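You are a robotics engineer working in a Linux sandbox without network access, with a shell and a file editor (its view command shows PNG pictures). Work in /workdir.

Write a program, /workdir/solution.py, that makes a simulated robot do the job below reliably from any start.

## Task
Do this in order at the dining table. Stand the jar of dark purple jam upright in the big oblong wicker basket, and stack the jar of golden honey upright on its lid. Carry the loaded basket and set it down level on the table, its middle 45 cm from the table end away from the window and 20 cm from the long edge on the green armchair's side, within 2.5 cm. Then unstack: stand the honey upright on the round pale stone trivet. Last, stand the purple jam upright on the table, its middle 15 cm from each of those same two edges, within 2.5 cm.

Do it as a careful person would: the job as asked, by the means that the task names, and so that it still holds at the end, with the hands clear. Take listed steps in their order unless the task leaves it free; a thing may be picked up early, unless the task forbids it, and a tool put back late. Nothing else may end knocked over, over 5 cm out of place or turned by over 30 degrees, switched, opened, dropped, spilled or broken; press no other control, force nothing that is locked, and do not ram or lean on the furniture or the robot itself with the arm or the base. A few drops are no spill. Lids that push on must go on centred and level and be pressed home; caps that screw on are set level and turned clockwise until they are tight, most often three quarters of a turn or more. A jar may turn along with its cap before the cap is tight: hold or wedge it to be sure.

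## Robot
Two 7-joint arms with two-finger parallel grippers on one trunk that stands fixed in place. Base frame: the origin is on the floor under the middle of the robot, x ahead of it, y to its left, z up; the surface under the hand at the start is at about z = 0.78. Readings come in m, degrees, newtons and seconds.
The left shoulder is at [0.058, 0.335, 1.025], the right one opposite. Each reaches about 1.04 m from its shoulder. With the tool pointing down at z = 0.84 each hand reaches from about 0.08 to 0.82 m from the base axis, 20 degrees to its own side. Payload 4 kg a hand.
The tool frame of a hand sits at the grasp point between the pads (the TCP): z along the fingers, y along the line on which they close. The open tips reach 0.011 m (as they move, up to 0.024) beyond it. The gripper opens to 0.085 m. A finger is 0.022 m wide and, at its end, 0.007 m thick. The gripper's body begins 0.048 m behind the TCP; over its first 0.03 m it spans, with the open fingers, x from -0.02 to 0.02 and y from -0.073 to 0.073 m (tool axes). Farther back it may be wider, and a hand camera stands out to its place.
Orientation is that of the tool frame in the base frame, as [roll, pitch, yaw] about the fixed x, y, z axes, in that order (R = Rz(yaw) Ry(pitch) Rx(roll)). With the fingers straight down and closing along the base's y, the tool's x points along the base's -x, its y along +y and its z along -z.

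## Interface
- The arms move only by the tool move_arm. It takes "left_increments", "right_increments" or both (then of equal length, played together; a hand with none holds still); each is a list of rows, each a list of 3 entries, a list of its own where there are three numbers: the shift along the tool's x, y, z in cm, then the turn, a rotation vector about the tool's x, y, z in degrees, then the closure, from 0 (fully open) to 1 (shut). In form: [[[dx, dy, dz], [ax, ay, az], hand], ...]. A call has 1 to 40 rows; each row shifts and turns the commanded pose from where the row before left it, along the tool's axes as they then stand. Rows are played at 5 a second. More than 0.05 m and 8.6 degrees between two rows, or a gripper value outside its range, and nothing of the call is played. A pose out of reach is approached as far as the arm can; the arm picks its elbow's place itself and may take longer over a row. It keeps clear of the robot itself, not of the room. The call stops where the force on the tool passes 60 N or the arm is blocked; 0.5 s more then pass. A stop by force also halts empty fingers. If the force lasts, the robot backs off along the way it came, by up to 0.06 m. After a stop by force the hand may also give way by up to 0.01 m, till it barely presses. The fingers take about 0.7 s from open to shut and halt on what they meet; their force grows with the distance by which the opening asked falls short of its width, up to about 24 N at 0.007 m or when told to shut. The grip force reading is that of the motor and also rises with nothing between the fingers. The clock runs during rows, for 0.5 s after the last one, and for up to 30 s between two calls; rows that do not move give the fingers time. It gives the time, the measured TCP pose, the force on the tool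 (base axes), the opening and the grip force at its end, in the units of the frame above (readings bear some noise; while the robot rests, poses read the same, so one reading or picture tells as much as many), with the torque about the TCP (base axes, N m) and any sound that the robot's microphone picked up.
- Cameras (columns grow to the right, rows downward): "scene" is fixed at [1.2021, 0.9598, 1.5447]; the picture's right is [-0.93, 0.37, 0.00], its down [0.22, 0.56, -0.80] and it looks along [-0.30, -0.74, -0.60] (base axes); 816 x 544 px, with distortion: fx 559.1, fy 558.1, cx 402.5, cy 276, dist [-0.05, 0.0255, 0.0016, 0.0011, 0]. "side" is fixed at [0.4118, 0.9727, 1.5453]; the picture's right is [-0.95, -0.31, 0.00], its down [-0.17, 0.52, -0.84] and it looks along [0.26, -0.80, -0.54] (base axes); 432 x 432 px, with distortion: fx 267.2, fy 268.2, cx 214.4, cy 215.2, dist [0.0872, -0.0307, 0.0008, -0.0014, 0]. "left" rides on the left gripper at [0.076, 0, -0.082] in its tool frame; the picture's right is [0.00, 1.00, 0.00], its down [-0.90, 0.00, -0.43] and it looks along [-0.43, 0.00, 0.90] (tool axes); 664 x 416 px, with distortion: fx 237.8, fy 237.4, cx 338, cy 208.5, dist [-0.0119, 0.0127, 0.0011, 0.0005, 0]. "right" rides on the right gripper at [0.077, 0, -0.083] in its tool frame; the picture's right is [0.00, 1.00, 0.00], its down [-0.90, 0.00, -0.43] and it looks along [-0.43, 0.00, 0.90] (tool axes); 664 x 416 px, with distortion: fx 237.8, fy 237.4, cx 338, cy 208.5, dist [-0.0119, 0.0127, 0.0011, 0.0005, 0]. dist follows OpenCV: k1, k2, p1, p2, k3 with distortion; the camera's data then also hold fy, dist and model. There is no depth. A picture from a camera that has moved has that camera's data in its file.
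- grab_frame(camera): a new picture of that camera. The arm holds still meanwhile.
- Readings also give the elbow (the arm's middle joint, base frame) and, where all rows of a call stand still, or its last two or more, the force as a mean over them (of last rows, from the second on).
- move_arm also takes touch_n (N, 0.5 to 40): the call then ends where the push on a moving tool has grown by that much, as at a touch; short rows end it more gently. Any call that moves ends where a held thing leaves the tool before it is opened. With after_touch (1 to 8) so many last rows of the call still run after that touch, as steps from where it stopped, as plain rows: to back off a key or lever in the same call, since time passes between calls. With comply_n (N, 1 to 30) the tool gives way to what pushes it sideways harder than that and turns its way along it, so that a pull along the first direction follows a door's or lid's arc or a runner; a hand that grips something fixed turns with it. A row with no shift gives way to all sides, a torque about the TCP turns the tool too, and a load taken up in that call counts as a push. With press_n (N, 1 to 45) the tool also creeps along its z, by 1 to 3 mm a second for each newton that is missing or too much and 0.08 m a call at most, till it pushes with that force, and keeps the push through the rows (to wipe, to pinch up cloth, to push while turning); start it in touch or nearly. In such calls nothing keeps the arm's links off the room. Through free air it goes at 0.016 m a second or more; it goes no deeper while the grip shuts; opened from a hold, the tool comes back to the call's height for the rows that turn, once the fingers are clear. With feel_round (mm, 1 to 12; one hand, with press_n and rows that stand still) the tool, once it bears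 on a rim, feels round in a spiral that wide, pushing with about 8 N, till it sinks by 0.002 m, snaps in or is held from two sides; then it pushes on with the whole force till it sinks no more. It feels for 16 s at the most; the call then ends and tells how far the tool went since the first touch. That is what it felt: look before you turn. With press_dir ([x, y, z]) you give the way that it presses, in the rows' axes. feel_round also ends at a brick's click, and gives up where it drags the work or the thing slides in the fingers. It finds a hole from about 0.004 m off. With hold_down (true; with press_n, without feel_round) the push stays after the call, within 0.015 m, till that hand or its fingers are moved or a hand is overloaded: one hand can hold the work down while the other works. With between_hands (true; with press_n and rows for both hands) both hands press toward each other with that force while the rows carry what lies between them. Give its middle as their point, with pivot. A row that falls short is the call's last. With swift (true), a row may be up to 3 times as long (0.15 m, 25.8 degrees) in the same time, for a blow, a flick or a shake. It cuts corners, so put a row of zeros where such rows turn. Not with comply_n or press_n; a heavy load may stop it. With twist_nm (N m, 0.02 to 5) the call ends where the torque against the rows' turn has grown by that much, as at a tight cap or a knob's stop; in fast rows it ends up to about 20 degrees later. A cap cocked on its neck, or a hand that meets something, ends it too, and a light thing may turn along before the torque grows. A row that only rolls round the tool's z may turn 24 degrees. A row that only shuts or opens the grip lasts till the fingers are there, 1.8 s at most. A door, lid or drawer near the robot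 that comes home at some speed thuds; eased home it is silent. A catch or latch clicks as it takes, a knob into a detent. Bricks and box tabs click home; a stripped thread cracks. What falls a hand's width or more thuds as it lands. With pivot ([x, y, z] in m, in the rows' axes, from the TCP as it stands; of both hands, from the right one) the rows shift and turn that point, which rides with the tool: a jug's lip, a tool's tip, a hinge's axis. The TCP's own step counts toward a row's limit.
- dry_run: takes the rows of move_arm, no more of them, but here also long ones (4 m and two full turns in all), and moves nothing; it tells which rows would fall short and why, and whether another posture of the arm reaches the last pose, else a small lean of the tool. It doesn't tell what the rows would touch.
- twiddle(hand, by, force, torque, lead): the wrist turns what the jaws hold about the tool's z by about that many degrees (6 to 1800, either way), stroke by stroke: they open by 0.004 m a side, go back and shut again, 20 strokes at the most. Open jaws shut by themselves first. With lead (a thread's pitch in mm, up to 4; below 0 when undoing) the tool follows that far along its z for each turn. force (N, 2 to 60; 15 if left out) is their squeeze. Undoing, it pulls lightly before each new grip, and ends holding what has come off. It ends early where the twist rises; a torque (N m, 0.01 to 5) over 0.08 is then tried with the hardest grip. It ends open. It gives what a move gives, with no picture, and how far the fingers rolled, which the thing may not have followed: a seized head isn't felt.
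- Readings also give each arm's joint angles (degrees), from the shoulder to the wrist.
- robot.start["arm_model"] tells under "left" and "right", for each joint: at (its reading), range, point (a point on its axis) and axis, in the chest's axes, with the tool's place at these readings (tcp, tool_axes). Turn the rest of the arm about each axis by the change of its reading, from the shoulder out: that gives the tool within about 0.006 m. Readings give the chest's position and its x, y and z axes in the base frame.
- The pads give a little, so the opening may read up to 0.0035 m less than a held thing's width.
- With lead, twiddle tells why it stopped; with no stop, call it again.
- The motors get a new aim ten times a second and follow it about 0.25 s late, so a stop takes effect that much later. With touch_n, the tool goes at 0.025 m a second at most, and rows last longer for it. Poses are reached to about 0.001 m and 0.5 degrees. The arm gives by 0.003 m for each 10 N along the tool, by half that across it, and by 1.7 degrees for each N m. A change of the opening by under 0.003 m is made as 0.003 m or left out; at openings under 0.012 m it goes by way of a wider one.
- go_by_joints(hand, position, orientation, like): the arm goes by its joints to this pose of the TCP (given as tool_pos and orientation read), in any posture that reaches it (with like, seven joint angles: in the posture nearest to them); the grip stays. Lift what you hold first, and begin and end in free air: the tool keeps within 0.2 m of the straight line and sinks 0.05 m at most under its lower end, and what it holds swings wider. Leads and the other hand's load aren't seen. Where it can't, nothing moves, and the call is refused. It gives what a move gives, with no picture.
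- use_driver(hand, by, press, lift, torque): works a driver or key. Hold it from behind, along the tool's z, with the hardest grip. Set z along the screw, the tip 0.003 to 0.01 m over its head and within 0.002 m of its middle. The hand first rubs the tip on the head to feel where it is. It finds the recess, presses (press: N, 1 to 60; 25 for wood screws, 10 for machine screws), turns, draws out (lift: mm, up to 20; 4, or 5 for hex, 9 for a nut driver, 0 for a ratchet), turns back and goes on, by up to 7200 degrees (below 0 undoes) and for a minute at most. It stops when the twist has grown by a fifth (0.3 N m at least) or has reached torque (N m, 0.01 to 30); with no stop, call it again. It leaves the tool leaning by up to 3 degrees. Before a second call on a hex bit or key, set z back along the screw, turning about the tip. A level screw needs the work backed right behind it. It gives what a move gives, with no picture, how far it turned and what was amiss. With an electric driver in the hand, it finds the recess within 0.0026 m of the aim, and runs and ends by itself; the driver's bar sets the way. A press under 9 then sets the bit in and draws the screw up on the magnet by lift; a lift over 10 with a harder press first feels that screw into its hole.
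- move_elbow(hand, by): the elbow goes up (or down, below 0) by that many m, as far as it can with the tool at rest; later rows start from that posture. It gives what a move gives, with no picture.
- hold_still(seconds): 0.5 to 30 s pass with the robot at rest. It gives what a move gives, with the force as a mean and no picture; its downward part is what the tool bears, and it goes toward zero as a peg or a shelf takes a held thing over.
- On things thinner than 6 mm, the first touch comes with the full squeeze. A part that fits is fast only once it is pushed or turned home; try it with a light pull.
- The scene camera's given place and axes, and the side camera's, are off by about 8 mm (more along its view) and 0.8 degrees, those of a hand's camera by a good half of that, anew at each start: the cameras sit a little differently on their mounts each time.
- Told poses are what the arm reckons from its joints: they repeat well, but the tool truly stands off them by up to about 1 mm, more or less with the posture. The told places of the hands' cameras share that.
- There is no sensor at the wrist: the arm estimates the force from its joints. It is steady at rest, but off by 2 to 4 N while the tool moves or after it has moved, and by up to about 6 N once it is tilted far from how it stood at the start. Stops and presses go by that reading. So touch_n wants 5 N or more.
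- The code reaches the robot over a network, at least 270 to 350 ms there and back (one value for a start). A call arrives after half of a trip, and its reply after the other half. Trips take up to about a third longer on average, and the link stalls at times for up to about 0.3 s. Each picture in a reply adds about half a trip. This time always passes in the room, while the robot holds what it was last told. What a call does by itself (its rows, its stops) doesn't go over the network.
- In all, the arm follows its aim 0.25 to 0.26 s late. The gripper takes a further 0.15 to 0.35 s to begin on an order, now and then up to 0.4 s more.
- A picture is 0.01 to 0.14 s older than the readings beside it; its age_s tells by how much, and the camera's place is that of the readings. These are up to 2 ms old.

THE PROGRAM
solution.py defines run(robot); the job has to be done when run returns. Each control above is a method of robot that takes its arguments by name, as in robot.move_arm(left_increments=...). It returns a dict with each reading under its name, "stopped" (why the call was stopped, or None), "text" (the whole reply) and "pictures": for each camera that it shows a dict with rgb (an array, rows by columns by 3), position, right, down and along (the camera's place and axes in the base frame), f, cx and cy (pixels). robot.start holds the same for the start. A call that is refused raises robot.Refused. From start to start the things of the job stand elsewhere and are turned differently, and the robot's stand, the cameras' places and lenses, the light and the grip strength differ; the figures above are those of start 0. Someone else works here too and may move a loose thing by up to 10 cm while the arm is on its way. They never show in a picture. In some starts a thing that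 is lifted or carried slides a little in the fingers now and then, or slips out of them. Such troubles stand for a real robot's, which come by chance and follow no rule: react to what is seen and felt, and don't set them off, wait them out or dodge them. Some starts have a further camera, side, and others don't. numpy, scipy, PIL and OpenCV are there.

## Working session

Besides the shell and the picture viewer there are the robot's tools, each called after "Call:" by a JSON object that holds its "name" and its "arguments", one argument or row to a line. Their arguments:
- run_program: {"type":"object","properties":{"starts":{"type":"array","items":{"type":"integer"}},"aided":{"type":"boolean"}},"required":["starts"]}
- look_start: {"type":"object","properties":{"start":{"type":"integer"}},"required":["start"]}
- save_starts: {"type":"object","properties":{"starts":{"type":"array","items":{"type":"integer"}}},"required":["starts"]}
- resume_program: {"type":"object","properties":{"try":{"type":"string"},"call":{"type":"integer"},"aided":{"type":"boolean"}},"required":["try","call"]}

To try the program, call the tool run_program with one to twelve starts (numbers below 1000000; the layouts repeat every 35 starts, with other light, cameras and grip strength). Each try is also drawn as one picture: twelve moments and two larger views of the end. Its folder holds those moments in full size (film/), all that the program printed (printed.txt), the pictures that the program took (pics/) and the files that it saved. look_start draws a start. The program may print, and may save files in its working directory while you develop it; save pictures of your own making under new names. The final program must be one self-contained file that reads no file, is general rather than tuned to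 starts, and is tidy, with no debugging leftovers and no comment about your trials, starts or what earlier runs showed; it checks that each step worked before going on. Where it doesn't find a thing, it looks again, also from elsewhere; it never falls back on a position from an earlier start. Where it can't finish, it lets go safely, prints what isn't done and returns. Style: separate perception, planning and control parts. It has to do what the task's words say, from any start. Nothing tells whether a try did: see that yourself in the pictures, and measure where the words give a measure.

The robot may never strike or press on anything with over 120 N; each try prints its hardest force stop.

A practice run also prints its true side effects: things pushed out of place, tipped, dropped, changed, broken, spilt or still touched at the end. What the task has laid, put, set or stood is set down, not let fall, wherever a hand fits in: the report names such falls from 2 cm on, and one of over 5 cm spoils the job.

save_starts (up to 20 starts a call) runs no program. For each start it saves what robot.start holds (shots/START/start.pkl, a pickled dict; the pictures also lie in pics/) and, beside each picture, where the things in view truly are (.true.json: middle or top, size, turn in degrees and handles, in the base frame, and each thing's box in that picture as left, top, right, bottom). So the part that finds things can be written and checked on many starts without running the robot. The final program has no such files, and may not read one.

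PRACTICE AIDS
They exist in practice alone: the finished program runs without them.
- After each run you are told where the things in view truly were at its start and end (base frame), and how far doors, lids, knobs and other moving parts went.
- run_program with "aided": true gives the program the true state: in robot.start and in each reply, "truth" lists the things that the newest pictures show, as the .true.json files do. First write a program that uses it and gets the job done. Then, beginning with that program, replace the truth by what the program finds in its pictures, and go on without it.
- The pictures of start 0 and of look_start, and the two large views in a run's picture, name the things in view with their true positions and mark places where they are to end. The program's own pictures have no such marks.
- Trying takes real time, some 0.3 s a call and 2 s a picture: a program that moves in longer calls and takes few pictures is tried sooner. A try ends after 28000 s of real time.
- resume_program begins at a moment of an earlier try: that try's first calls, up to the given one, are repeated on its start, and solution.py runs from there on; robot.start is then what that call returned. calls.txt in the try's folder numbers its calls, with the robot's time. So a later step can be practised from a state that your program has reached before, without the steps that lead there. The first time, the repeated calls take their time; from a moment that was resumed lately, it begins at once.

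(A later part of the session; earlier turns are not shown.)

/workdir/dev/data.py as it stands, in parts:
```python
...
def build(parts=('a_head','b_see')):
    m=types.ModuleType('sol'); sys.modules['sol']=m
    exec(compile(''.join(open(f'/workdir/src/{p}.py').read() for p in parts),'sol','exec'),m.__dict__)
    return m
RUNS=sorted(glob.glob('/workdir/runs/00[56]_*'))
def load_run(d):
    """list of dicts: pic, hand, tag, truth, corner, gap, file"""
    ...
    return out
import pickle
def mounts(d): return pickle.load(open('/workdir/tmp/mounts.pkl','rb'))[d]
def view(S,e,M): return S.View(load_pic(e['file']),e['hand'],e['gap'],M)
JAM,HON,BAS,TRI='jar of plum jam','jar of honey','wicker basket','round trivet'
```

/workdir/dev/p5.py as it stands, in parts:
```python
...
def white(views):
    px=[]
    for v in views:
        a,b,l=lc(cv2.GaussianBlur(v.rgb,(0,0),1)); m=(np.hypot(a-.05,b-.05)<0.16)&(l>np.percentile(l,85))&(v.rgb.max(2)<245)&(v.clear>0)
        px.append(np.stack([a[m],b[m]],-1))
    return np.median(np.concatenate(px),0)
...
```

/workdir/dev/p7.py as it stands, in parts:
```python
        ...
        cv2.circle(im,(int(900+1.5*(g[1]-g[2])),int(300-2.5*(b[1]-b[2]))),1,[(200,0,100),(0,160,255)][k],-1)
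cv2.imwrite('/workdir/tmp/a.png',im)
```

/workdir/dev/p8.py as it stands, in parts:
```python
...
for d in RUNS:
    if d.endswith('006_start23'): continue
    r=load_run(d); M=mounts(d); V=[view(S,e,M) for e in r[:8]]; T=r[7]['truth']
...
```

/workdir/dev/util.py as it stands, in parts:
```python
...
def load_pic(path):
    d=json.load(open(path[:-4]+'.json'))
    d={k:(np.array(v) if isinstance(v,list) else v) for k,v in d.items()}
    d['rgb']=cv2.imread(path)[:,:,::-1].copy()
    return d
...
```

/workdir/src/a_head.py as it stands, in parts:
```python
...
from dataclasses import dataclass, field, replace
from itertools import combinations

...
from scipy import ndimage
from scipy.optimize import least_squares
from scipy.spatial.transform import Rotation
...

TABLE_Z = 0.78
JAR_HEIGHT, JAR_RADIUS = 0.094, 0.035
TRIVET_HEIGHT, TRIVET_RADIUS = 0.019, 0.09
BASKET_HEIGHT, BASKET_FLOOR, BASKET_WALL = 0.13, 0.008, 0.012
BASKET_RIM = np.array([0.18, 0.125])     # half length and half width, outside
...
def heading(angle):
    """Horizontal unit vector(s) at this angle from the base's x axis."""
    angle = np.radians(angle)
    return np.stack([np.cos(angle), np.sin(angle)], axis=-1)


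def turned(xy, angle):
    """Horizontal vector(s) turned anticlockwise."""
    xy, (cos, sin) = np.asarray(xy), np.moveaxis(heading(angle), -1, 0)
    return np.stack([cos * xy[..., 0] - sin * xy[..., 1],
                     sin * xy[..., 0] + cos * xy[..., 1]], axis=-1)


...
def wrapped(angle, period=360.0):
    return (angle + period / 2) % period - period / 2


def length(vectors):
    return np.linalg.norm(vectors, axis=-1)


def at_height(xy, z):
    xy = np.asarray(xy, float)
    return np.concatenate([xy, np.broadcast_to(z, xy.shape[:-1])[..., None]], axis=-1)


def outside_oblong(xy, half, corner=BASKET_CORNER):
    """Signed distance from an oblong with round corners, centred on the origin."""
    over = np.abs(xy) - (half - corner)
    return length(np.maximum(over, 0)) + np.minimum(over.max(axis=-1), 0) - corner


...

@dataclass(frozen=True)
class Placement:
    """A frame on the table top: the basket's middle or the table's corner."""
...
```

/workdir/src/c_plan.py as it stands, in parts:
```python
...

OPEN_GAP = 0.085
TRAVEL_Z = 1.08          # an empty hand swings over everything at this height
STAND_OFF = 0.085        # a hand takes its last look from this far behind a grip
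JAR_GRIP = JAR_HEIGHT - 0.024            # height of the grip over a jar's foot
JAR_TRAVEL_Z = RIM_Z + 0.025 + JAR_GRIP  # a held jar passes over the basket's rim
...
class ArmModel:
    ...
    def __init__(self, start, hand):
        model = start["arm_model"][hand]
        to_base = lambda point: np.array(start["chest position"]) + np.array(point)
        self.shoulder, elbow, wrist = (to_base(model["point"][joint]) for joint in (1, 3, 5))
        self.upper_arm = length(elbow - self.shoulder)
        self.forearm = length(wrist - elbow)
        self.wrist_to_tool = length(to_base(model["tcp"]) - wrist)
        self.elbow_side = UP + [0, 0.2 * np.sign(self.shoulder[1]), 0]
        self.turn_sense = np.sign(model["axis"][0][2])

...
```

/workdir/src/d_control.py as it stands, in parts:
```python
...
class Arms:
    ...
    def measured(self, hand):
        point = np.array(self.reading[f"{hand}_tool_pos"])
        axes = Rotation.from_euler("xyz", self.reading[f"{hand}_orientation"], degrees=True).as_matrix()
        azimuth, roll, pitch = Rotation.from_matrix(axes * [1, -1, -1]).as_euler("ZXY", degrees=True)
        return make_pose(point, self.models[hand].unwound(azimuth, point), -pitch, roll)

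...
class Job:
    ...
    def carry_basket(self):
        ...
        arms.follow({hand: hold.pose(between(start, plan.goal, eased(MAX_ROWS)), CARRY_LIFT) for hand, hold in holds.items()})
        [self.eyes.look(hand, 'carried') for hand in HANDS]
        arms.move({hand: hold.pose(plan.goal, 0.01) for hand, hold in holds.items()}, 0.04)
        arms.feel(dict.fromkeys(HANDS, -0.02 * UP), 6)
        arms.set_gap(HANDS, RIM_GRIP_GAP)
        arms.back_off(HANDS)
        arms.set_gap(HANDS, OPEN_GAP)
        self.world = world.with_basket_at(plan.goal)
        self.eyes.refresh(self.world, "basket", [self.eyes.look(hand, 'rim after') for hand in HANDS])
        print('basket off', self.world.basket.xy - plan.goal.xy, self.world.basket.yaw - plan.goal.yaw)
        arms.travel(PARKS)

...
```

```bash
cd /workdir; cat > src/b_see.py <<'EOF'
# ----------------------------------------------------------------------------
# Perception: pictures and their geometry
# ----------------------------------------------------------------------------

CAMERA_ON_TOOL = np.array([0.076, 0.0, -0.082])
CAMERA_AXES_ON_TOOL = np.array([[0.0, 1.0, 0.0], [-0.902, 0.0, -0.431], [-0.431, 0.0, 0.902]])
TABLE_AREA = ((0.05, -0.65), (1.25, 0.6))
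SIGHT = 0.85             # pictures are too coarse beyond this distance


def ramp(values, zero, one):
    return np.clip((values - zero) / (one - zero), 0, 1)


class Grid:
    """A square-celled map of a horizontal plane; rows run along x, columns along y."""

    def __init__(self, low, high, cell):
        self.low, self.cell = np.array(low, float), cell
        axes = [np.arange(start, stop, cell) for start, stop in zip(low, high)]
        self.xy = np.stack(np.meshgrid(*axes, indexing="ij"), axis=-1)

    def place(self, row_and_column):
        return self.low + self.cell * np.asarray(row_and_column)


@dataclass
class Camera:
    """What is learnt about a hand's camera: how it sits, and how it renders white."""
    mount: np.ndarray = field(default_factory=lambda: np.zeros(6))
    white: np.ndarray = field(default_factory=lambda: np.array([0.06, 0.0]))


class View:
    """A hand camera's picture, with the camera's pose corrected for its mount."""

    def __init__(self, picture, camera, gap):
        self.camera = camera
        self.told_position = np.array(picture["position"], float)
        self.told_axes = Rotation.from_matrix([picture[axis] for axis in ("right", "down", "along")]).as_matrix()
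        self.focal = np.array([picture["f"], picture.get("fy", picture["f"])])
        self.centre = np.array([picture["cx"], picture["cy"]])
        self.distortion = np.array(picture.get("dist", np.zeros(5)), float)
        self.rgb = np.asarray(picture["rgb"], np.float32)
        logs = np.log(cv2.GaussianBlur(self.rgb, (0, 0), 0.8) + 4)
        self.hue = logs[..., :2] - logs[..., 1:]         # red over green, and green over blue
        self.clear = np.ones(self.rgb.shape[:2], np.float32)
        self.hide_gripper(gap)

    def pose(self, mount=None):
        """The camera's place and its axes (rows); a mount is a turn and a shift in those axes."""
        mount = self.camera.mount if mount is None else mount
        return (self.told_position + mount[3:] @ self.told_axes,
                Rotation.from_rotvec(mount[:3]).as_matrix() @ self.told_axes)

    @property
    def position(self):
        return self.pose()[0]

    def rays(self, points):
        """Points of the base frame in the camera's frame."""
        position, axes = self.pose()
        return (points - position) @ axes.T

    def read(self, image, points):
        """The image's values where the points appear, and how far each can be trusted (0 to 1)."""
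        rays = self.rays(points)
        flat = np.clip(rays[..., :2] / np.maximum(rays[..., 2:], 1e-6), -3, 3)
        k1, k2, p1, p2, k3 = self.distortion
        square = np.sum(flat ** 2, axis=-1, keepdims=True)
        stretch = 1 + square * (k1 + square * (k2 + square * k3)) + 2 * (flat @ [p2, p1])[..., None]
        pixels = (flat * stretch + square * [p2, p1]) * self.focal + self.centre
        values, clear = (ndimage.map_coordinates(layer, [pixels[..., 1], pixels[..., 0]], order=1)
                         for layer in (image, self.clear))
        return values, clear * (square[..., 0] < 4) * (rays[..., 2] > 0.01) * (length(rays) < SIGHT)

    def hide(self, rays, margin=6):
        """Mark the outline of these camera-frame points as not showing the scene."""
        pixels = rays[:, :2] / np.maximum(rays[:, 2:], 0.01) * self.focal + self.centre
        outline = cv2.convexHull(np.round(pixels).astype(np.int32))
        cv2.fillConvexPoly(self.clear, outline, 0)
        cv2.polylines(self.clear, [outline], True, 0, 2 * margin)

    def hide_gripper(self, gap):
        inner, tip = gap / 2, 0.011 + 0.013 * (1 - (gap / OPEN_GAP) ** 2)
        finger = [(0.012, inner, tip), (0.012, inner + 0.008, tip),
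                  (0.012, inner, tip - 0.04), (0.012, inner + 0.022, tip - 0.04)]
        link = [(0.015, inner, tip - 0.042), (0.015, inner + 0.022, tip - 0.042),
                (0.02, inner - 0.018, -0.065), (0.02, 0.073, -0.06)]
        palm = [(0.03, 0.0, -0.058), (0.03, 0.016, -0.058), (0.03, 0.0, -0.07), (0.03, 0.03, -0.07)]
        for part in (finger, link, palm):
            for side in (-1, 1):
                corners = np.concatenate([np.array(part) * [face, side, 1] for face in (-1, 1)])
                self.hide((corners - CAMERA_ON_TOOL) @ CAMERA_AXES_ON_TOOL.T)

    @cached_property
    def colours(self):
        """For each material, how much each pixel looks like it (0 to 1)."""
        red, yellow = np.moveaxis(self.hue - self.camera.white, -1, 0)
        bright = cv2.GaussianBlur(self.rgb[..., 0], (0, 0), 1.0)
        return {
            "gold": ramp(yellow - 2.4 * red, 0.08, 0.25) * ramp(yellow, 0.2, 0.4) * ramp(red, -0.12, -0.04),
            "wicker": (ramp(red, 0.05, 0.12) * ramp(yellow, 0.1, 0.2) * ramp(yellow, 0.62, 0.5)
                       * ramp(yellow - red, -0.02, 0.05) * ramp(bright, 190, 150)),
            "stone": ramp(np.hypot(red, yellow - 0.04), 0.16, 0.08) * ramp(bright, 70, 110),
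        }


# ----------------------------------------------------------------------------
# Perception: calibrating the cameras on the table cloth
# ----------------------------------------------------------------------------

def local_contrast(image, clear):
    """The image as an 8-bit pattern, free of its brightness and shading."""
    def blurred(values):
        return ndimage.gaussian_filter(values * clear, 8) / (ndimage.gaussian_filter(clear, 8) + 1e-6)

    detail = (image - blurred(image)) * clear
    return np.clip(128 + 50 * detail / np.sqrt(blurred(detail ** 2) + 25), 0, 255).astype(np.uint8)


def cloth_matches(views):
    """For pairs of views, the camera-frame rays that show the same spots of the table top."""
    def track(one, other, spots):
        return cv2.calcOpticalFlowPyrLK(one, other, spots, None, winSize=(21, 21), maxLevel=2)

    grid, maps, matches = Grid(*TABLE_AREA, 0.002), [], []
    for view in views:
        grey, clear = view.read(view.rgb.mean(axis=2), at_height(grid.xy, TABLE_Z))
        maps.append((view, local_contrast(grey, clear), ndimage.minimum_filter(clear, 21) > 0.9))
    for (first, one, one_clear), (second, other, other_clear) in combinations(maps, 2):
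        spots = cv2.goodFeaturesToTrack(one, 120, 0.05, 12, mask=np.uint8(one_clear & other_clear), blockSize=7)
        if spots is not None:
            found, _, misfit = track(one, other, spots)
            good = (length(track(other, one, found)[0] - spots) < 0.5) & (misfit < 22) & (length(found - spots) < 12)
            matches.append([(view, view.rays(at_height(grid.place(cells[good][:, ::-1]), TABLE_Z)))
                            for view, cells in ((first, spots), (second, found))])
    return matches


def calibrate_mounts(views, cameras):
    """Find how each camera sits on its hand, so that all views agree about the table top."""
    spread = np.tile([0.008] * 3 + [0.005] * 3, len(cameras))

    def on_table(view, rays, mounts):
        position, axes = view.pose(mounts.reshape(-1, 6)[cameras.index(view.camera)])
        rays = rays @ axes
        return position[:2] + rays[:, :2] * (TABLE_Z - position[2]) / rays[:, 2:]

    def disagreement(mounts):
        gaps = [(on_table(*one, mounts) - on_table(*other, mounts)).ravel() / 0.001 for one, other in matches]
        return np.concatenate(gaps + [mounts / spread])

    for _ in range(2):
        matches = cloth_matches(views)
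        fit = least_squares(disagreement, np.concatenate([camera.mount for camera in cameras]),
                            x_scale=spread, loss="cauchy")
        for camera, mount in zip(cameras, fit.x.reshape(-1, 6)):
            camera.mount = mount


def calibrate_white(views, camera):
    """Take the camera's colour cast from the bright, nearly colourless parts of its pictures."""
    hues = [view.hue[(length(view.hue - 0.05) < 0.16) & (view.rgb.max(axis=2) < 245) & (view.clear > 0)
                     & (view.rgb[..., 1] > np.percentile(view.rgb[..., 1], 85))]
            for view in views if view.camera is camera]
    if sum(map(len, hues)) > 500:
        camera.white = np.median(np.concatenate(hues), axis=0)


# ----------------------------------------------------------------------------
# Perception: finding the things
# ----------------------------------------------------------------------------

class Shape:
    """An upright body of one material, whose outline is an oblong with round corners."""

    def __init__(self, material, half, corner, height, band, taper=0.0):
        self.material, self.half, self.corner = material, np.array(half), corner
        self.height, self.band, self.taper = height, band, taper
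        self.round = bool(np.all(self.half == corner))
        normals = heading(np.arange(0.5, 361.0))
        points = np.sign(normals) * (self.half - corner) + corner * normals
        run = np.concatenate([[0], np.cumsum(length(np.diff(points, axis=0)))])
        steps = np.linspace(0, run[-1], 64 if self.round else 160, endpoint=False)
        self.points, self.normals = (np.stack([np.interp(steps, run, column) for column in values.T], axis=-1)
                                     for values in (points, normals))

    def edge_contrast(self, view, top, yaw, band):
        """Along the silhouette: how much more like the material it is inside than outside, and the trust."""
        points, normals = top[:2] + turned(self.points, yaw), turned(self.normals, yaw)
        camera = view.position
        facing = (np.sum((camera[:2] - points) * normals, axis=-1) * self.height
                  > (camera[2] - top[2]) * self.taper)
        offsets = band * np.array([-1.0, -0.5, 0.5, 1.0])[:, None] - self.taper * facing
        values, clear = view.read(view.colours[self.material],
                                  at_height(points + offsets[..., None] * normals, top[2] - self.height * facing))
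        return values[:2].mean(axis=0) - values[2:].mean(axis=0), clear.min(axis=0)

    def match(self, views, top, yaw, band):
        """The mean contrast on the part of the outline that is in sight, and that part (in outlines)."""
        contrast, clear = np.concatenate([self.edge_contrast(view, top, yaw, band) for view in views], axis=1)
        seen = clear.sum() / len(self.points)
        return contrast @ clear / len(self.points) / (seen + 0.05), seen

    def candidates(self, views, area, z, count):
        """The places (middle of the top, yaw) in the area that look most like the shape."""
        cell = self.half.min() / 12
        reach = length(self.half) + 4 * self.band
        grid = Grid(np.array(area[0]) - reach, np.array(area[1]) + reach, cell)
        values, clear = np.moveaxis([view.read(view.colours[self.material], at_height(grid.xy, z)) for view in views], 1, 0)
        likeness = (np.sum((2 * values - 1) * clear, axis=0) / (clear.sum(axis=0) + 0.5)).astype(np.float32)
        cells = int(reach / cell)
        offsets = cell * (np.moveaxis(np.indices((2 * cells + 1,) * 2), 0, -1) - cells)
        yaws, scores = np.arange(0.0, 1.0 if self.round else 180.0, 5.0), []
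        for yaw in yaws:
            distance = outside_oblong(turned(offsets, -yaw), self.half, self.corner)
            inside, around = distance < 0, (distance > 0) & (distance < 4 * self.band)
            scores.append(cv2.filter2D(likeness, -1, inside / inside.sum() - 0.5 * around / around.sum()))
        best = np.max(scores, axis=0)[cells:-cells, cells:-cells]
        peaks = np.argwhere(best == ndimage.maximum_filter(best, 13))
        peaks = peaks[np.argsort(-best[tuple(peaks.T)])[:count]] + cells
        return [(at_height(grid.place(peak), z), yaws[np.argmax(scores, axis=0)[tuple(peak)]]) for peak in peaks]

    def fit(self, views, top, yaw=0.0, free_height=False):
        """The nearby place at which the outline matches the pictures best."""
        free = np.diag([1, 1, free_height, (not self.round) * 57.3 / length(self.half)])
        free = free[free.any(axis=1)]
        place = np.append(top, yaw)
        for band in self.band * np.array([3.0, 1.0]):
            def misfit(steps):
                trial = place + band * steps @ free
                return -self.match(views, trial[:3], trial[3], band)[0]

            simplex = np.vstack([np.zeros(len(free)), np.eye(len(free))]) - 0.25
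            steps = minimize(misfit, simplex[0], method="Nelder-Mead",
                             options={"initial_simplex": simplex, "xatol": 0.02, "fatol": 1e-3}).x
            place = place + band * steps @ free
        return Sighting(place[:3], place[3], *self.match(views, place[:3], place[3], self.band))

    def search(self, views, area, z, count=3):
        """Sightings of the shape in the area, the clearest first."""
        found = [self.fit(views, *candidate) for candidate in self.candidates(views, area, z, count)]
        return sorted(found, key=lambda sighting: -sighting.contrast)


@dataclass
class Sighting:
    """The middle of a shape's top and its yaw; how well, and how much of it, was seen."""
    top: np.ndarray
    yaw: float
    contrast: float
    seen: float


LID = Shape("gold", (0.0335, 0.0335), 0.0335, 0.012, 0.003)
TRIVET = Shape("stone", (TRIVET_RADIUS,) * 2, TRIVET_RADIUS, 0.008, 0.005)
BASKET = Shape("wicker", BASKET_RIM, 0.035, BASKET_HEIGHT - 0.008, 0.006, taper=0.015)
EOF
python - <<'EOF'
h=open('/workdir/src/a_head.py').read()
h=h.replace("from itertools import","from functools import cached_property\nfrom itertools import").replace("import least_squares","import least_squares, minimize")
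h=h.replace("TABLE_Z = 0.78\n","OPEN_GAP = 0.085\n\nTABLE_Z = 0.78\n")
open('/workdir/src/a_head.py','w').write(h)
c=open('/workdir/src/c_plan.py').read()
open('/workdir/src/c_plan.py','w').write(c.replace("OPEN_GAP = 0.085\n","",1))
b=open('/workdir/src/b_see.py').read()
open('/workdir/src/b_see.py','w').write(b.replace("@dataclass\nclass Camera","@dataclass(eq=False)\nclass Camera"))
d=open('/workdir/dev/data.py').read().split('import pickle')[0]
d+='''import pickle
JAM,HON,BAS,TRI='jar of plum jam','jar of honey','wicker basket','round trivet'
def cams(S,d,r,n=8):
    f='/workdir/tmp/cam_'+os.path.basename(d)+'.pkl'
    C={h:S.Camera() for h in S.HANDS}
    if os.path.exists(f):
        for h,(m,w) in pickle.load(open(f,'rb')).items(): C[h].mount,C[h].white=m,w
    else:
        V=[view(S,e,C) for e in r[:n]]; S.calibrate_mounts(V,list(C.values()))
        for c in C.values(): S.calibrate_white(V,c)
        pickle.dump({h:(c.mount,c.white) for h,c in C.items()},open(f,'wb'))
    return C
def view(S,e,C): return S.View(load_pic(e['file']),C[e['hand']],e['gap'])
'''
open('/workdir/dev/data.py','w').write(d)
EOF
cat > dev/p9.py <<'EOF'
from data import *
import time
S=build()
for d in RUNS:
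    r=load_run(d); C=cams(S,d,r); V=[view(S,e,C) for e in r[:8]]; T=r[7]['truth']
    t=time.time(); line=d[-8:]
    c=np.array(r[0]['corner']); area=(c+[0.03,-0.8],c+[0.95,0])
    for sh,z,names in((S.LID,0.874,(JAM,HON)),(S.TRIVET,0.799,(TRI,)),(S.BASKET,0.903,(BAS,))):
        for s in sh.search(V,area,z,len(names)+1):
            e=min([s.top[:2]-T[n][:2] for n in names],key=np.linalg.norm)*1000
            line+=(' [%4.1f %4.1f'%tuple(e) if np.linalg.norm(e)<50 else ' [ -- ')+('' if sh.round else ' y%.1f'%S.wrapped(s.yaw,180))+' c%.2f s%.1f]'%(s.contrast,s.seen)
        line+=' |'
    print(line,round(time.time()-t,1))
EOF
cd dev; python p9.py
```

```text
5_start1 [-0.9 -6.1 c0.27 s6.4] [ --  c0.23 s0.2] [13.4 -5.3 c0.21 s4.4] | [-4.7 -3.9 c0.33 s4.8] [ --  c0.22 s0.8] | [ 0.2 -2.9 y-0.2 c0.65 s4.5] [ --  y-77.9 c0.17 s1.3] | 1.2
_start21 [-5.1 -6.1 c0.27 s4.7] [-7.4  2.9 c0.23 s6.5] [ --  c0.21 s0.6] | [-2.0  2.1 c0.62 s5.4] [ --  c0.24 s0.7] | [-3.2 -1.0 y-0.2 c0.77 s3.7] [ --  y-82.7 c0.09 s1.4] | 1.2
_start23 [ 7.0  3.0 c0.23 s5.9] [-5.2  4.1 c0.22 s6.7] [ --  c0.12 s1.2] | [ 5.3  1.3 c0.40 s3.9] [ --  c0.25 s0.6] | [-1.0 -5.8 y-0.1 c0.54 s5.1] [ --  y-72.7 c0.02 s1.3] | 1.3
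_start10 [-4.2  5.1 c0.27 s6.2] [-6.1 -3.5 c0.26 s4.9] [ --  c0.25 s0.5] | [-0.8  2.3 c0.61 s5.4] [ --  c0.30 s0.7] | [-1.6 -0.4 y-0.0 c0.69 s3.8] [ --  y82.4 c0.06 s1.4] | 1.2
_start14 [-2.8 -3.7 c0.33 s5.0] [ 2.5  5.6 c0.29 s6.5] [ --  c0.00 s0.6] | [ 4.6  0.7 c0.48 s4.1] [ --  c0.24 s0.6] | [-0.2 -1.6 y0.3 c0.69 s4.4] [ --  y-67.4 c0.14 s1.1] | 1.3
6_start2 [ 1.0 -7.3 c0.32 s6.0] [-6.0  2.9 c0.29 s6.8] [ --  c0.18 s0.8] | [-4.7 -1.4 c0.48 s5.0] [ --  c0.25 s1.0] | [ 0.6 -1.7 y-1.9 c0.46 s5.0] [ --  y-77.4 c0.16 s1.1] | 1.2
_start20 [-1.6 -3.5 c0.30 s5.0] [-4.9  0.8 c0.27 s5.6] [ --  c0.00 s0.7] | [-2.0 -1.4 c0.49 s5.4] [ --  c0.31 s0.5] | [-2.0 -1.3 y0.1 c0.79 s4.6] [ --  y79.7 c0.19 s0.4] | 1.3
_start23 [-0.9 -7.4 c0.27 s6.0] [-2.8  5.4 c0.22 s6.7] [ --  c0.12 s1.2] | [ 6.2  1.5 c0.40 s3.9] [ --  c0.25 s0.6] | [-0.8 -5.7 y-0.1 c0.53 s5.1] [ --  y-74.0 c0.02 s1.3] | 1.3
6_start3 [-6.7 -1.0 c0.31 s5.1] [ --  c0.28 s0.4] [-3.5  3.2 c0.26 s4.2] | [-1.9  2.6 c0.62 s4.8] [ --  c0.26 s1.0] | [-1.4 -2.1 y-0.1 c0.71 s3.6] [ --  y-72.5 c0.14 s1.6] | 1.2
6_start4 [ 6.7  0.4 c0.30 s6.1] [ 6.0  3.2 c0.23 s5.5] [ --  c0.19 s0.3] | [-1.5 -1.3 c0.55 s5.5] [ --  c0.25 s0.7] | [-2.9 -1.4 y-0.7 c0.61 s4.7] [ --  y81.4 c0.09 s1.1] | 1.3
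6_start5 [-5.4 -6.2 c0.29 s5.9] [ --  c0.27 s0.4] [-2.8 -6.8 c0.27 s7.0] | [ 4.0 -2.4 c0.46 s4.8] [ --  c0.20 s0.8] | [-0.9 -1.2 y0.5 c0.63 s4.3] [ --  y-78.3 c0.18 s1.5] | 1.3
6_start6 [-0.9 -6.2 c0.29 s5.0] [ 5.4  3.6 c0.24 s6.0] [ --  c0.04 s0.8] | [-1.4  3.7 c0.54 s4.8] [ --  c0.27 s0.9] | [-2.9 -0.8 y-0.4 c0.81 s3.6] [ --  y-71.4 c0.11 s1.1] | 1.2
6_start7 [ 6.7 -0.2 c0.27 s6.2] [ --  c0.24 s0.6] [-4.9  3.4 c0.22 s6.0] | [-0.9 -0.6 c0.49 s5.7] [ --  c0.27 s1.2] | [-1.9 -1.2 y-0.0 c0.74 s4.3] [ --  y-78.4 c0.13 s1.4] | 1.2
6_start8 [ --  c0.28 s0.5] [-3.0 -7.3 c0.27 s5.6] [-6.5 -3.1 c0.24 s5.0] | [-1.2 -0.6 c0.59 s5.7] [ --  c0.28 s0.7] | [ 0.1 -1.2 y-0.1 c0.64 s4.9] [ --  y-81.4 c0.09 s1.1] | 1.2
6_start9 [ 4.9  5.4 c0.26 s5.5] [ --  c0.26 s0.5] [ 3.0 -5.7 c0.25 s7.0] | [-0.1  2.0 c0.56 s5.0] [ --  c0.29 s0.9] | [ 1.9 -2.2 y-0.3 c0.64 s4.8] [ --  y87.9 c0.09 s1.1] | 1.3
```

```bash
cd /workdir; cat > dev/p10.py <<'EOF'
from data import *
from scipy.optimize import minimize
S=build()
D=[]
for d in RUNS[::2]:
    r=load_run(d); C=cams(S,d,r)
    D.append(([(view(S,e,C),e) for e in r if e['tag'] in('start','survey','near','after','peek','rim','rim after')]))
def total(sh,names,dz,tags):
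    tot=0;n=0
    for run in D:
        for v,e in run:
            if e['tag'] not in tags: continue
            for nm in names:
                t=e['truth'][nm]
                c,cl=sh.edge_contrast(v,np.array([t[0],t[1],t[2]+dz]),t[3],sh.band); tot+=c@cl; n+=cl.sum()
    return tot/n
def opt(f,x0,step):
    x0=np.array(x0,float); r=minimize(lambda x:-f(x),x0,method='Nelder-Mead',options={'initial_simplex':np.vstack([x0,x0+np.diag(step)]),'xatol':1e-4,'fatol':1e-4,'maxfev':250}); print(r.x,-r.fun,flush=True)
for tags in (('survey',),('near','after')):
    opt(lambda x:total(S.Shape('gold',(x[0],x[0]),x[0],x[2],0.003),(JAM,HON),x[1],tags),[0.030,0.047,0.012],[.002,.003,.004])
opt(lambda x:total(S.Shape('stone',(x[0],x[0]),x[0],x[2],0.005),(TRI,),x[1],('survey','start','near','after')),[0.087,0.009,0.008],[.002,.003,.004])
opt(lambda x:total(S.Shape('wicker',(x[0],x[1]),x[2],x[4],0.005,x[5]),(BAS,),x[3],('survey','start','rim','rim after')),[0.178,0.123,0.035,0.058,0.122,0.015],[.003,.003,.005,.004,.006,.005])
EOF
cd dev; python p10.py
```

```text
[0.0294 0.0456 0.0038] 0.6763560175895691
[0.0305 0.0448 0.0052] 0.6336585879325867
[0.0895 0.0054 0.0005] 0.543854832649231
[0.1777 0.1232 0.0333 0.0622 0.1175 0.0153] 0.7109522223472595
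```

```bash
cd /workdir; python - <<'EOF'
b=open('/workdir/src/b_see.py').read()
b=b[:b.index('LID = Shape')]+'''LID = Shape("gold", (0.03, 0.03), 0.03, 0.005, 0.003)
TRIVET = Shape("stone", (TRIVET_RADIUS,) * 2, TRIVET_RADIUS, 0.001, 0.005)
BASKET = Shape("wicker", BASKET_RIM - 0.002, 0.033, BASKET_HEIGHT - 0.012, 0.005, taper=0.015)
'''
open('/workdir/src/b_see.py','w').write(b)
p=open('/workdir/dev/p9.py').read().replace('0.874','0.872').replace('0.799','0.796').replace('0.903','0.907')
open('/workdir/dev/p9.py','w').write(p)
EOF
cd dev; python p9.py
cat > p11.py <<'EOF'
from data import *
import collections
S=build(); E=collections.defaultdict(list)
rng=np.random.default_rng(0)
for d in RUNS:
    r=load_run(d); C=cams(S,d,r)
    for i,e in enumerate(r):
        if e['tag'] not in('near','after','grip','peek','hover'): continue
        v=view(S,e,C); tcp=np.array(e['reading'][e['hand']+'_tool_pos'])
        for j in (JAM,HON):
            t=np.array(e['truth'][j][:3])+[0,0,0.045]; dist=np.linalg.norm(t-tcp)
            if dist>0.16 or (j==JAM and abs(e['truth'][HON][2]-e['truth'][JAM][2]-0.094)<0.03 and np.linalg.norm(np.array(e['truth'][HON][:2])-t[:2])<0.03): continue
            if dist>0.12 and e['tag']!='peek': continue
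            g=t[:2]+rng.normal(0,0.02,2)
            s=S.LID.search([v],(g-0.12,g+0.12),t[2]); s=min(s,key=lambda s:np.linalg.norm(s.top-t))
            f=S.LID.fit([v],s.top,0,True)
            E[e['tag']+('_held' if dist<0.04 else '')].append([*(s.top-t)[:2]*1000,s.contrast,s.seen,*(f.top-t)*1000,f.contrast,i,RUNS.index(d)])
for k,a in E.items():
    a=np.array(a); print(k,len(a)); print('  mean',a.mean(0)[:-2].round(2),'\n  sd  ',a.std(0)[:-2].round(2))
    for x in a[(np.abs(a[:,:2]).max(1)>2.5)|(a[:,2]<0.45)]: print('     ',x.round(2))
EOF
python p11.py
```

```text
5_start1 [-0.3  0.8 c0.70 s6.3] [ 0.6 -0.3 c0.68 s4.7] [ --  c0.25 s0.3] | [-1.4  0.5 c0.45 s4.8] [ --  c0.20 s0.9] | [-1.5 -0.7 y0.3 c0.76 s4.5] [ --  y-79.4 c0.12 s1.3] | 1.4
_start21 [-0.9  0.5 c0.67 s6.5] [-1.0 -0.3 c0.54 s4.8] [ --  c0.28 s0.5] | [-1.8  1.0 c0.74 s5.5] [ --  c0.29 s0.7] | [-2.4 -0.9 y-0.1 c0.79 s3.7] [ --  y-75.8 c0.14 s1.5] | 1.4
_start23 [ 1.0 -1.2 c0.67 s6.0] [ 0.7 -1.0 c0.60 s6.7] [ --  c0.20 s1.5] | [ 1.4 -0.6 c0.54 s4.0] [ --  c0.23 s0.7] | [-2.2 -2.9 y-0.1 c0.58 s5.1] [ --  y-0.5 c0.02 s1.3] | 1.3
_start10 [-0.4 -0.0 c0.80 s6.1] [-1.6  1.7 c0.62 s5.0] [ --  c0.28 s0.6] | [-0.8  1.5 c0.71 s5.5] [ --  c0.25 s0.7] | [-1.6 -0.8 y0.1 c0.83 s3.9] [ --  y-68.0 c0.07 s1.3] | 1.4
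_start14 [-0.4  1.0 c0.72 s5.0] [-0.9  0.5 c0.71 s6.5] [ --  c0.00 s0.7] | [ 0.4  0.3 c0.60 s4.1] [ --  c0.27 s0.5] | [-0.9 -0.7 y0.1 c0.81 s4.4] [ --  y-68.6 c0.08 s1.3] | 1.4
6_start2 [-0.6 -1.3 c0.78 s6.2] [-0.9 -1.1 c0.76 s6.8] [ --  c0.22 s0.8] | [-3.9 -0.7 c0.58 s5.0] [ --  c0.24 s1.1] | [-1.4 -0.5 y-0.1 c0.58 s5.0] [ --  y-78.2 c0.16 s1.1] | 1.3
_start20 [ 1.6  1.1 c0.75 s5.0] [ 1.5  0.3 c0.71 s5.8] [ --  c0.00 s0.5] | [-1.7 -0.7 c0.60 s5.4] [ --  c0.30 s0.5] | [-1.5 -0.6 y0.1 c0.84 s4.6] [ --  y68.9 c0.06 s1.1] | 1.3
_start23 [ 1.0 -1.1 c0.67 s6.0] [ 0.7 -0.6 c0.62 s6.7] [ --  c0.23 s1.5] | [ 1.6 -0.5 c0.54 s4.0] [ --  c0.23 s0.7] | [-2.1 -2.8 y0.0 c0.56 s5.1] [ --  y-61.0 c0.07 s1.1] | 1.3
6_start3 [ 1.5 -0.9 c0.67 s4.2] [-0.4  0.4 c0.62 s5.2] [ --  c0.33 s0.5] | [-1.3  1.1 c0.68 s4.9] [ --  c0.25 s1.1] | [-0.7 -1.7 y0.2 c0.80 s3.6] [ --  y77.8 c0.10 s1.4] | 1.2
6_start4 [ 0.0 -1.2 c0.68 s6.3] [ 0.7 -1.4 c0.62 s5.5] [ --  c0.21 s0.3] | [-2.0 -1.8 c0.62 s5.6] [ --  c0.14 s0.8] | [-2.6 -1.3 y0.2 c0.70 s4.6] [ --  y82.4 c0.03 s1.3] | 1.2
6_start5 [ 0.0 -1.5 c0.64 s7.0] [-0.5 -2.1 c0.61 s5.9] [ --  c0.28 s0.5] | [ 1.6 -3.8 c0.66 s4.8] [ --  c0.23 s0.8] | [-1.1 -1.3 y0.1 c0.71 s4.3] [ --  y-79.7 c0.13 s1.4] | 1.2
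6_start6 [-0.2 -0.0 c0.78 s6.0] [ 0.0 -0.3 c0.71 s5.0] [ --  c0.30 s0.5] | [-2.5  2.2 c0.70 s4.8] [ --  c0.27 s0.9] | [-1.2 -0.3 y-0.1 c0.87 s3.6] [ --  y-71.3 c0.09 s1.1] | 1.3
6_start7 [ 0.6 -1.6 c0.78 s6.4] [ 0.6 -1.3 c0.66 s6.0] [ --  c0.20 s1.0] | [-1.6 -0.3 c0.64 s5.8] [ --  c0.27 s1.3] | [-1.4 -1.2 y-0.0 c0.85 s4.3] [ --  y73.5 c0.08 s1.5] | 1.3
6_start8 [ 1.1 -1.7 c0.61 s5.0] [ 1.4 -1.3 c0.55 s5.8] [ --  c0.28 s0.6] | [-1.7 -0.4 c0.69 s5.8] [ --  c0.25 s0.7] | [-0.6 -1.4 y0.1 c0.78 s4.6] [ --  y80.3 c0.04 s1.4] | 1.2
6_start9 [ 1.4  0.4 c0.69 s7.1] [ 0.8  1.6 c0.58 s5.7] [ --  c0.31 s0.5] | [ 0.6  1.7 c0.64 s5.0] [ --  c0.27 s0.9] | [ 0.9 -1.1 y0.1 c0.74 s4.8] [ --  y84.4 c0.07 s1.1] | 1.3
near 54
  mean [ 0.16 -0.89  0.86  1.   -0.25 -0.88  2.31  0.92] 
  sd   [1.02 1.17 0.08 0.02 1.11 1.15 3.02 0.05]
      [ 2.82 -1.49  0.79  1.   -0.29 -1.81  4.18  0.89 26.    2.  ]
      [-0.43 -2.88  0.92  1.   -0.52 -2.86 -0.54  0.93  8.    5.  ]
      [-0.79 -2.69  0.93  1.   -0.87 -2.54 -0.43  0.93 14.    5.  ]
      [-0.24 -2.7   0.69  1.    0.59 -1.2   8.4   0.94 34.    8.  ]
      [ 0.6  -2.92  0.9   1.    0.73 -3.04  0.61  0.9   8.   10.  ]
      [-0.4  -3.27  0.93  1.   -0.49 -3.25 -0.2   0.93 14.   10.  ]
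      [ 1.25 -2.78  0.89  1.    1.21 -2.62 -1.11  0.9  14.   13.  ]
      [ 0.99 -3.65  0.72  1.    0.29 -3.4   6.89  0.95 34.   14.  ]
grip_held 52
  mean [-0.59 -0.92  0.88  0.65 -0.77 -1.03  0.43  0.9 ] 
  sd   [1.07 1.24 0.06 0.12 1.36 1.33 1.84 0.06]
      [-2.53  2.    0.91  0.74 -3.06  2.3  -0.57  0.92  9.    1.  ]
      [-3.64 -0.56  0.9   0.47 -4.35 -1.06 -1.32  0.91  9.    3.  ]
      [-2.76 -3.01  0.91  0.48 -2.64 -2.9  -0.41  0.91 15.    3.  ]
      [-3.06 -1.69  0.9   0.47 -2.41 -0.63  0.64  0.9  29.    3.  ]
      [-0.71 -2.69  0.92  0.62 -1.05 -2.97 -0.9   0.93  9.    5.  ]
      [-0.21 -3.44  0.93  0.71 -0.18 -3.4   0.04  0.93  9.    8.  ]
      [-0.86 -3.1   0.84  0.66 -0.88 -3.08  2.97  0.93 29.   14.  ]
      [-0.87 -3.93  0.81  0.65 -0.46 -4.03  1.93  0.92 35.   14.  ]
peek_held 51
  mean [-0.75 -0.4   0.85  0.45 -0.5  -0.53  0.93  0.87] 
  sd   [1.07 1.47 0.06 0.12 1.12 1.26 1.14 0.05]
      [-2.54  0.73  0.82  0.24 -2.49 -0.52  1.48  0.82 10.    3.  ]
      [-3.78  0.13  0.71  0.3  -3.69  0.23 -0.24  0.71 16.    3.  ]
      [-3.87 -1.21  0.85  0.28 -3.67 -1.94  1.24  0.85 30.    3.  ]
      [-0.5  -2.76  0.92  0.61 -0.64 -2.85 -0.49  0.92 30.    5.  ]
      [-2.71 -1.9   0.83  0.62 -0.41 -1.52  2.55  0.91 10.    8.  ]
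      [-0.94 -3.52  0.9   0.48 -0.35 -3.18  0.81  0.91 36.    8.  ]
      [-0.03 -2.72  0.8   0.5  -0.99 -1.93 -1.29  0.81 16.   13.  ]
      [-0.51 -2.54  0.9   0.49 -0.6  -2.93  1.51  0.9  30.   14.  ]
      [-0.74 -4.08  0.88  0.39  0.44 -3.55  1.41  0.89 36.   14.  ]
hover_held 49
  mean [-0.76 -0.33  0.86  0.46 -0.45 -0.61  0.94  0.88] 
  sd   [1.15 1.51 0.05 0.12 1.1  1.41 1.25 0.03]
      [-3.03  1.03  0.8   0.25 -3.34  0.21  1.39  0.81 12.    3.  ]
      [-3.07  0.32  0.84  0.3  -2.8  -0.28  0.58  0.84 18.    3.  ]
      [-3.26 -1.72  0.85  0.28 -3.06 -2.17  0.79  0.85 32.    3.  ]
      [-0.31 -2.51  0.93  0.62 -0.29 -2.48  1.14  0.93 32.    5.  ]
      [-0.54  3.15  0.83  0.45 -0.44  2.27  1.6   0.89 18.    8.  ]
      [-2.37 -2.7   0.88  0.45 -1.72 -3.59  1.01  0.89 12.   10.  ]
      [ 0.13 -3.13  0.9   0.48  0.03 -3.29  1.91  0.9  32.   14.  ]
      [-1.04 -4.03  0.89  0.41 -0.66 -3.73  0.15  0.89 38.   14.  ]
after 49
  mean [-0.33 -0.26  0.86  1.   -0.04 -0.58  3.69  0.93] 
  sd   [1.01 1.16 0.07 0.   1.02 1.18 2.83 0.02]
      [-2.64  0.68  0.71  1.   -2.71  0.55  7.46  0.95 19.    3.  ]
      [-3.77 -0.29  0.95  1.   -3.84 -0.52  1.26  0.95 33.    3.  ]
      [-0.86 -3.42  0.9   1.   -0.39 -3.45  2.14  0.91 39.   14.  ]
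peek 13
  mean [ 0.32 -0.3   0.82  1.   -0.33  0.32  7.58  0.93] 
  sd   [0.74 1.1  0.06 0.   0.73 1.33 1.75 0.01]
```

```bash
cd /workdir; cat > dev/p12.py <<'EOF'
from data import *
S=build(); ims=[]; prof=[]
for d in RUNS:
    if d.endswith('006_start23'): continue
    r=load_run(d); C=cams(S,d,r); c=np.array(r[0]['corner'])
    v=view(S,r[2],C); g=S.Grid(c+[-0.05,-0.15],c+[0.15,0.05],0.0007)
    im=np.stack([v.read(v.rgb[...,k],S.at_height(g.xy,0.78))[0] for k in (2,1,0)],-1); im=((im/255)**0.7*255).astype(np.uint8).copy()
    k=int(round(0.05/0.0007)); m=int(round(0.15/0.0007))
    im[k,::6]=(0,255,0); im[::6,m]=(0,255,0)
    im=im[::-1,::-1].copy(); cv2.putText(im,d[-7:]+' %.2f %.2f'%tuple(v.position[:2]-c),(5,15),0,0.45,(0,255,0),1); ims.append(im[:285,:285])
ims.append(ims[0]*0)
cv2.imwrite('/workdir/tmp/a.png',np.vstack([np.hstack(ims[i:i+5]) for i in (0,5,10)]))
EOF
cd dev; python p12.py
```

```text
(no output)
```

View /workdir/tmp/a.png

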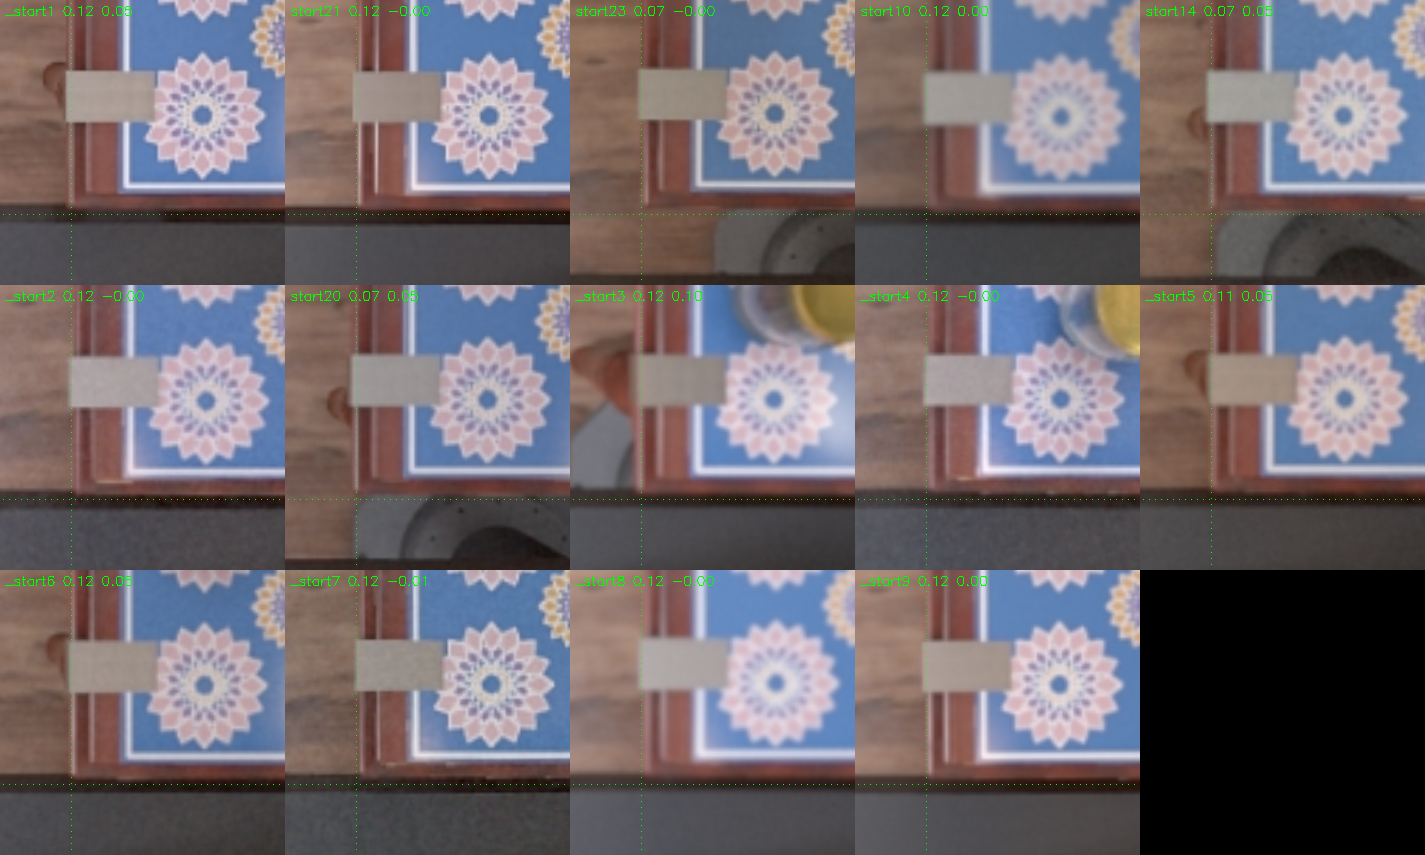

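```bash
cd /workdir; cat > dev/p13.py <<'EOF'
from data import *
S=build(); ims=[]
for d in RUNS[::3]:
    r=load_run(d); C=cams(S,d,r); c=np.array(r[0]['corner'])
    for k in (2,4):
        v=view(S,r[k],C); red,yel=np.moveaxis(v.hue-v.camera.white,-1,0)
        m=np.clip(np.stack([red*0,(red-yel)/0.5,red/0.5],-1),0,1)*255
        m=np.repeat(S.ramp(red-yel,0.1,0.4)[...,None]*255,3,2)
        g=S.Grid(c+[-0.1,-0.4],c+[0.6,0.1],0.002)
        for src in (v.rgb[...,::-1],m):
            im=np.stack([v.read(np.ascontiguousarray(src[...,k]),S.at_height(g.xy,0.77))[0] for k in range(3)],-1)
            ims.append(im[::-1,::-1].astype(np.uint8))
cv2.imwrite('/workdir/tmp/a.png',np.vstack([np.hstack(ims[i:i+8]) for i in (0,8)]))
EOF
cd dev; python p13.py
```

```text
(no output)
```

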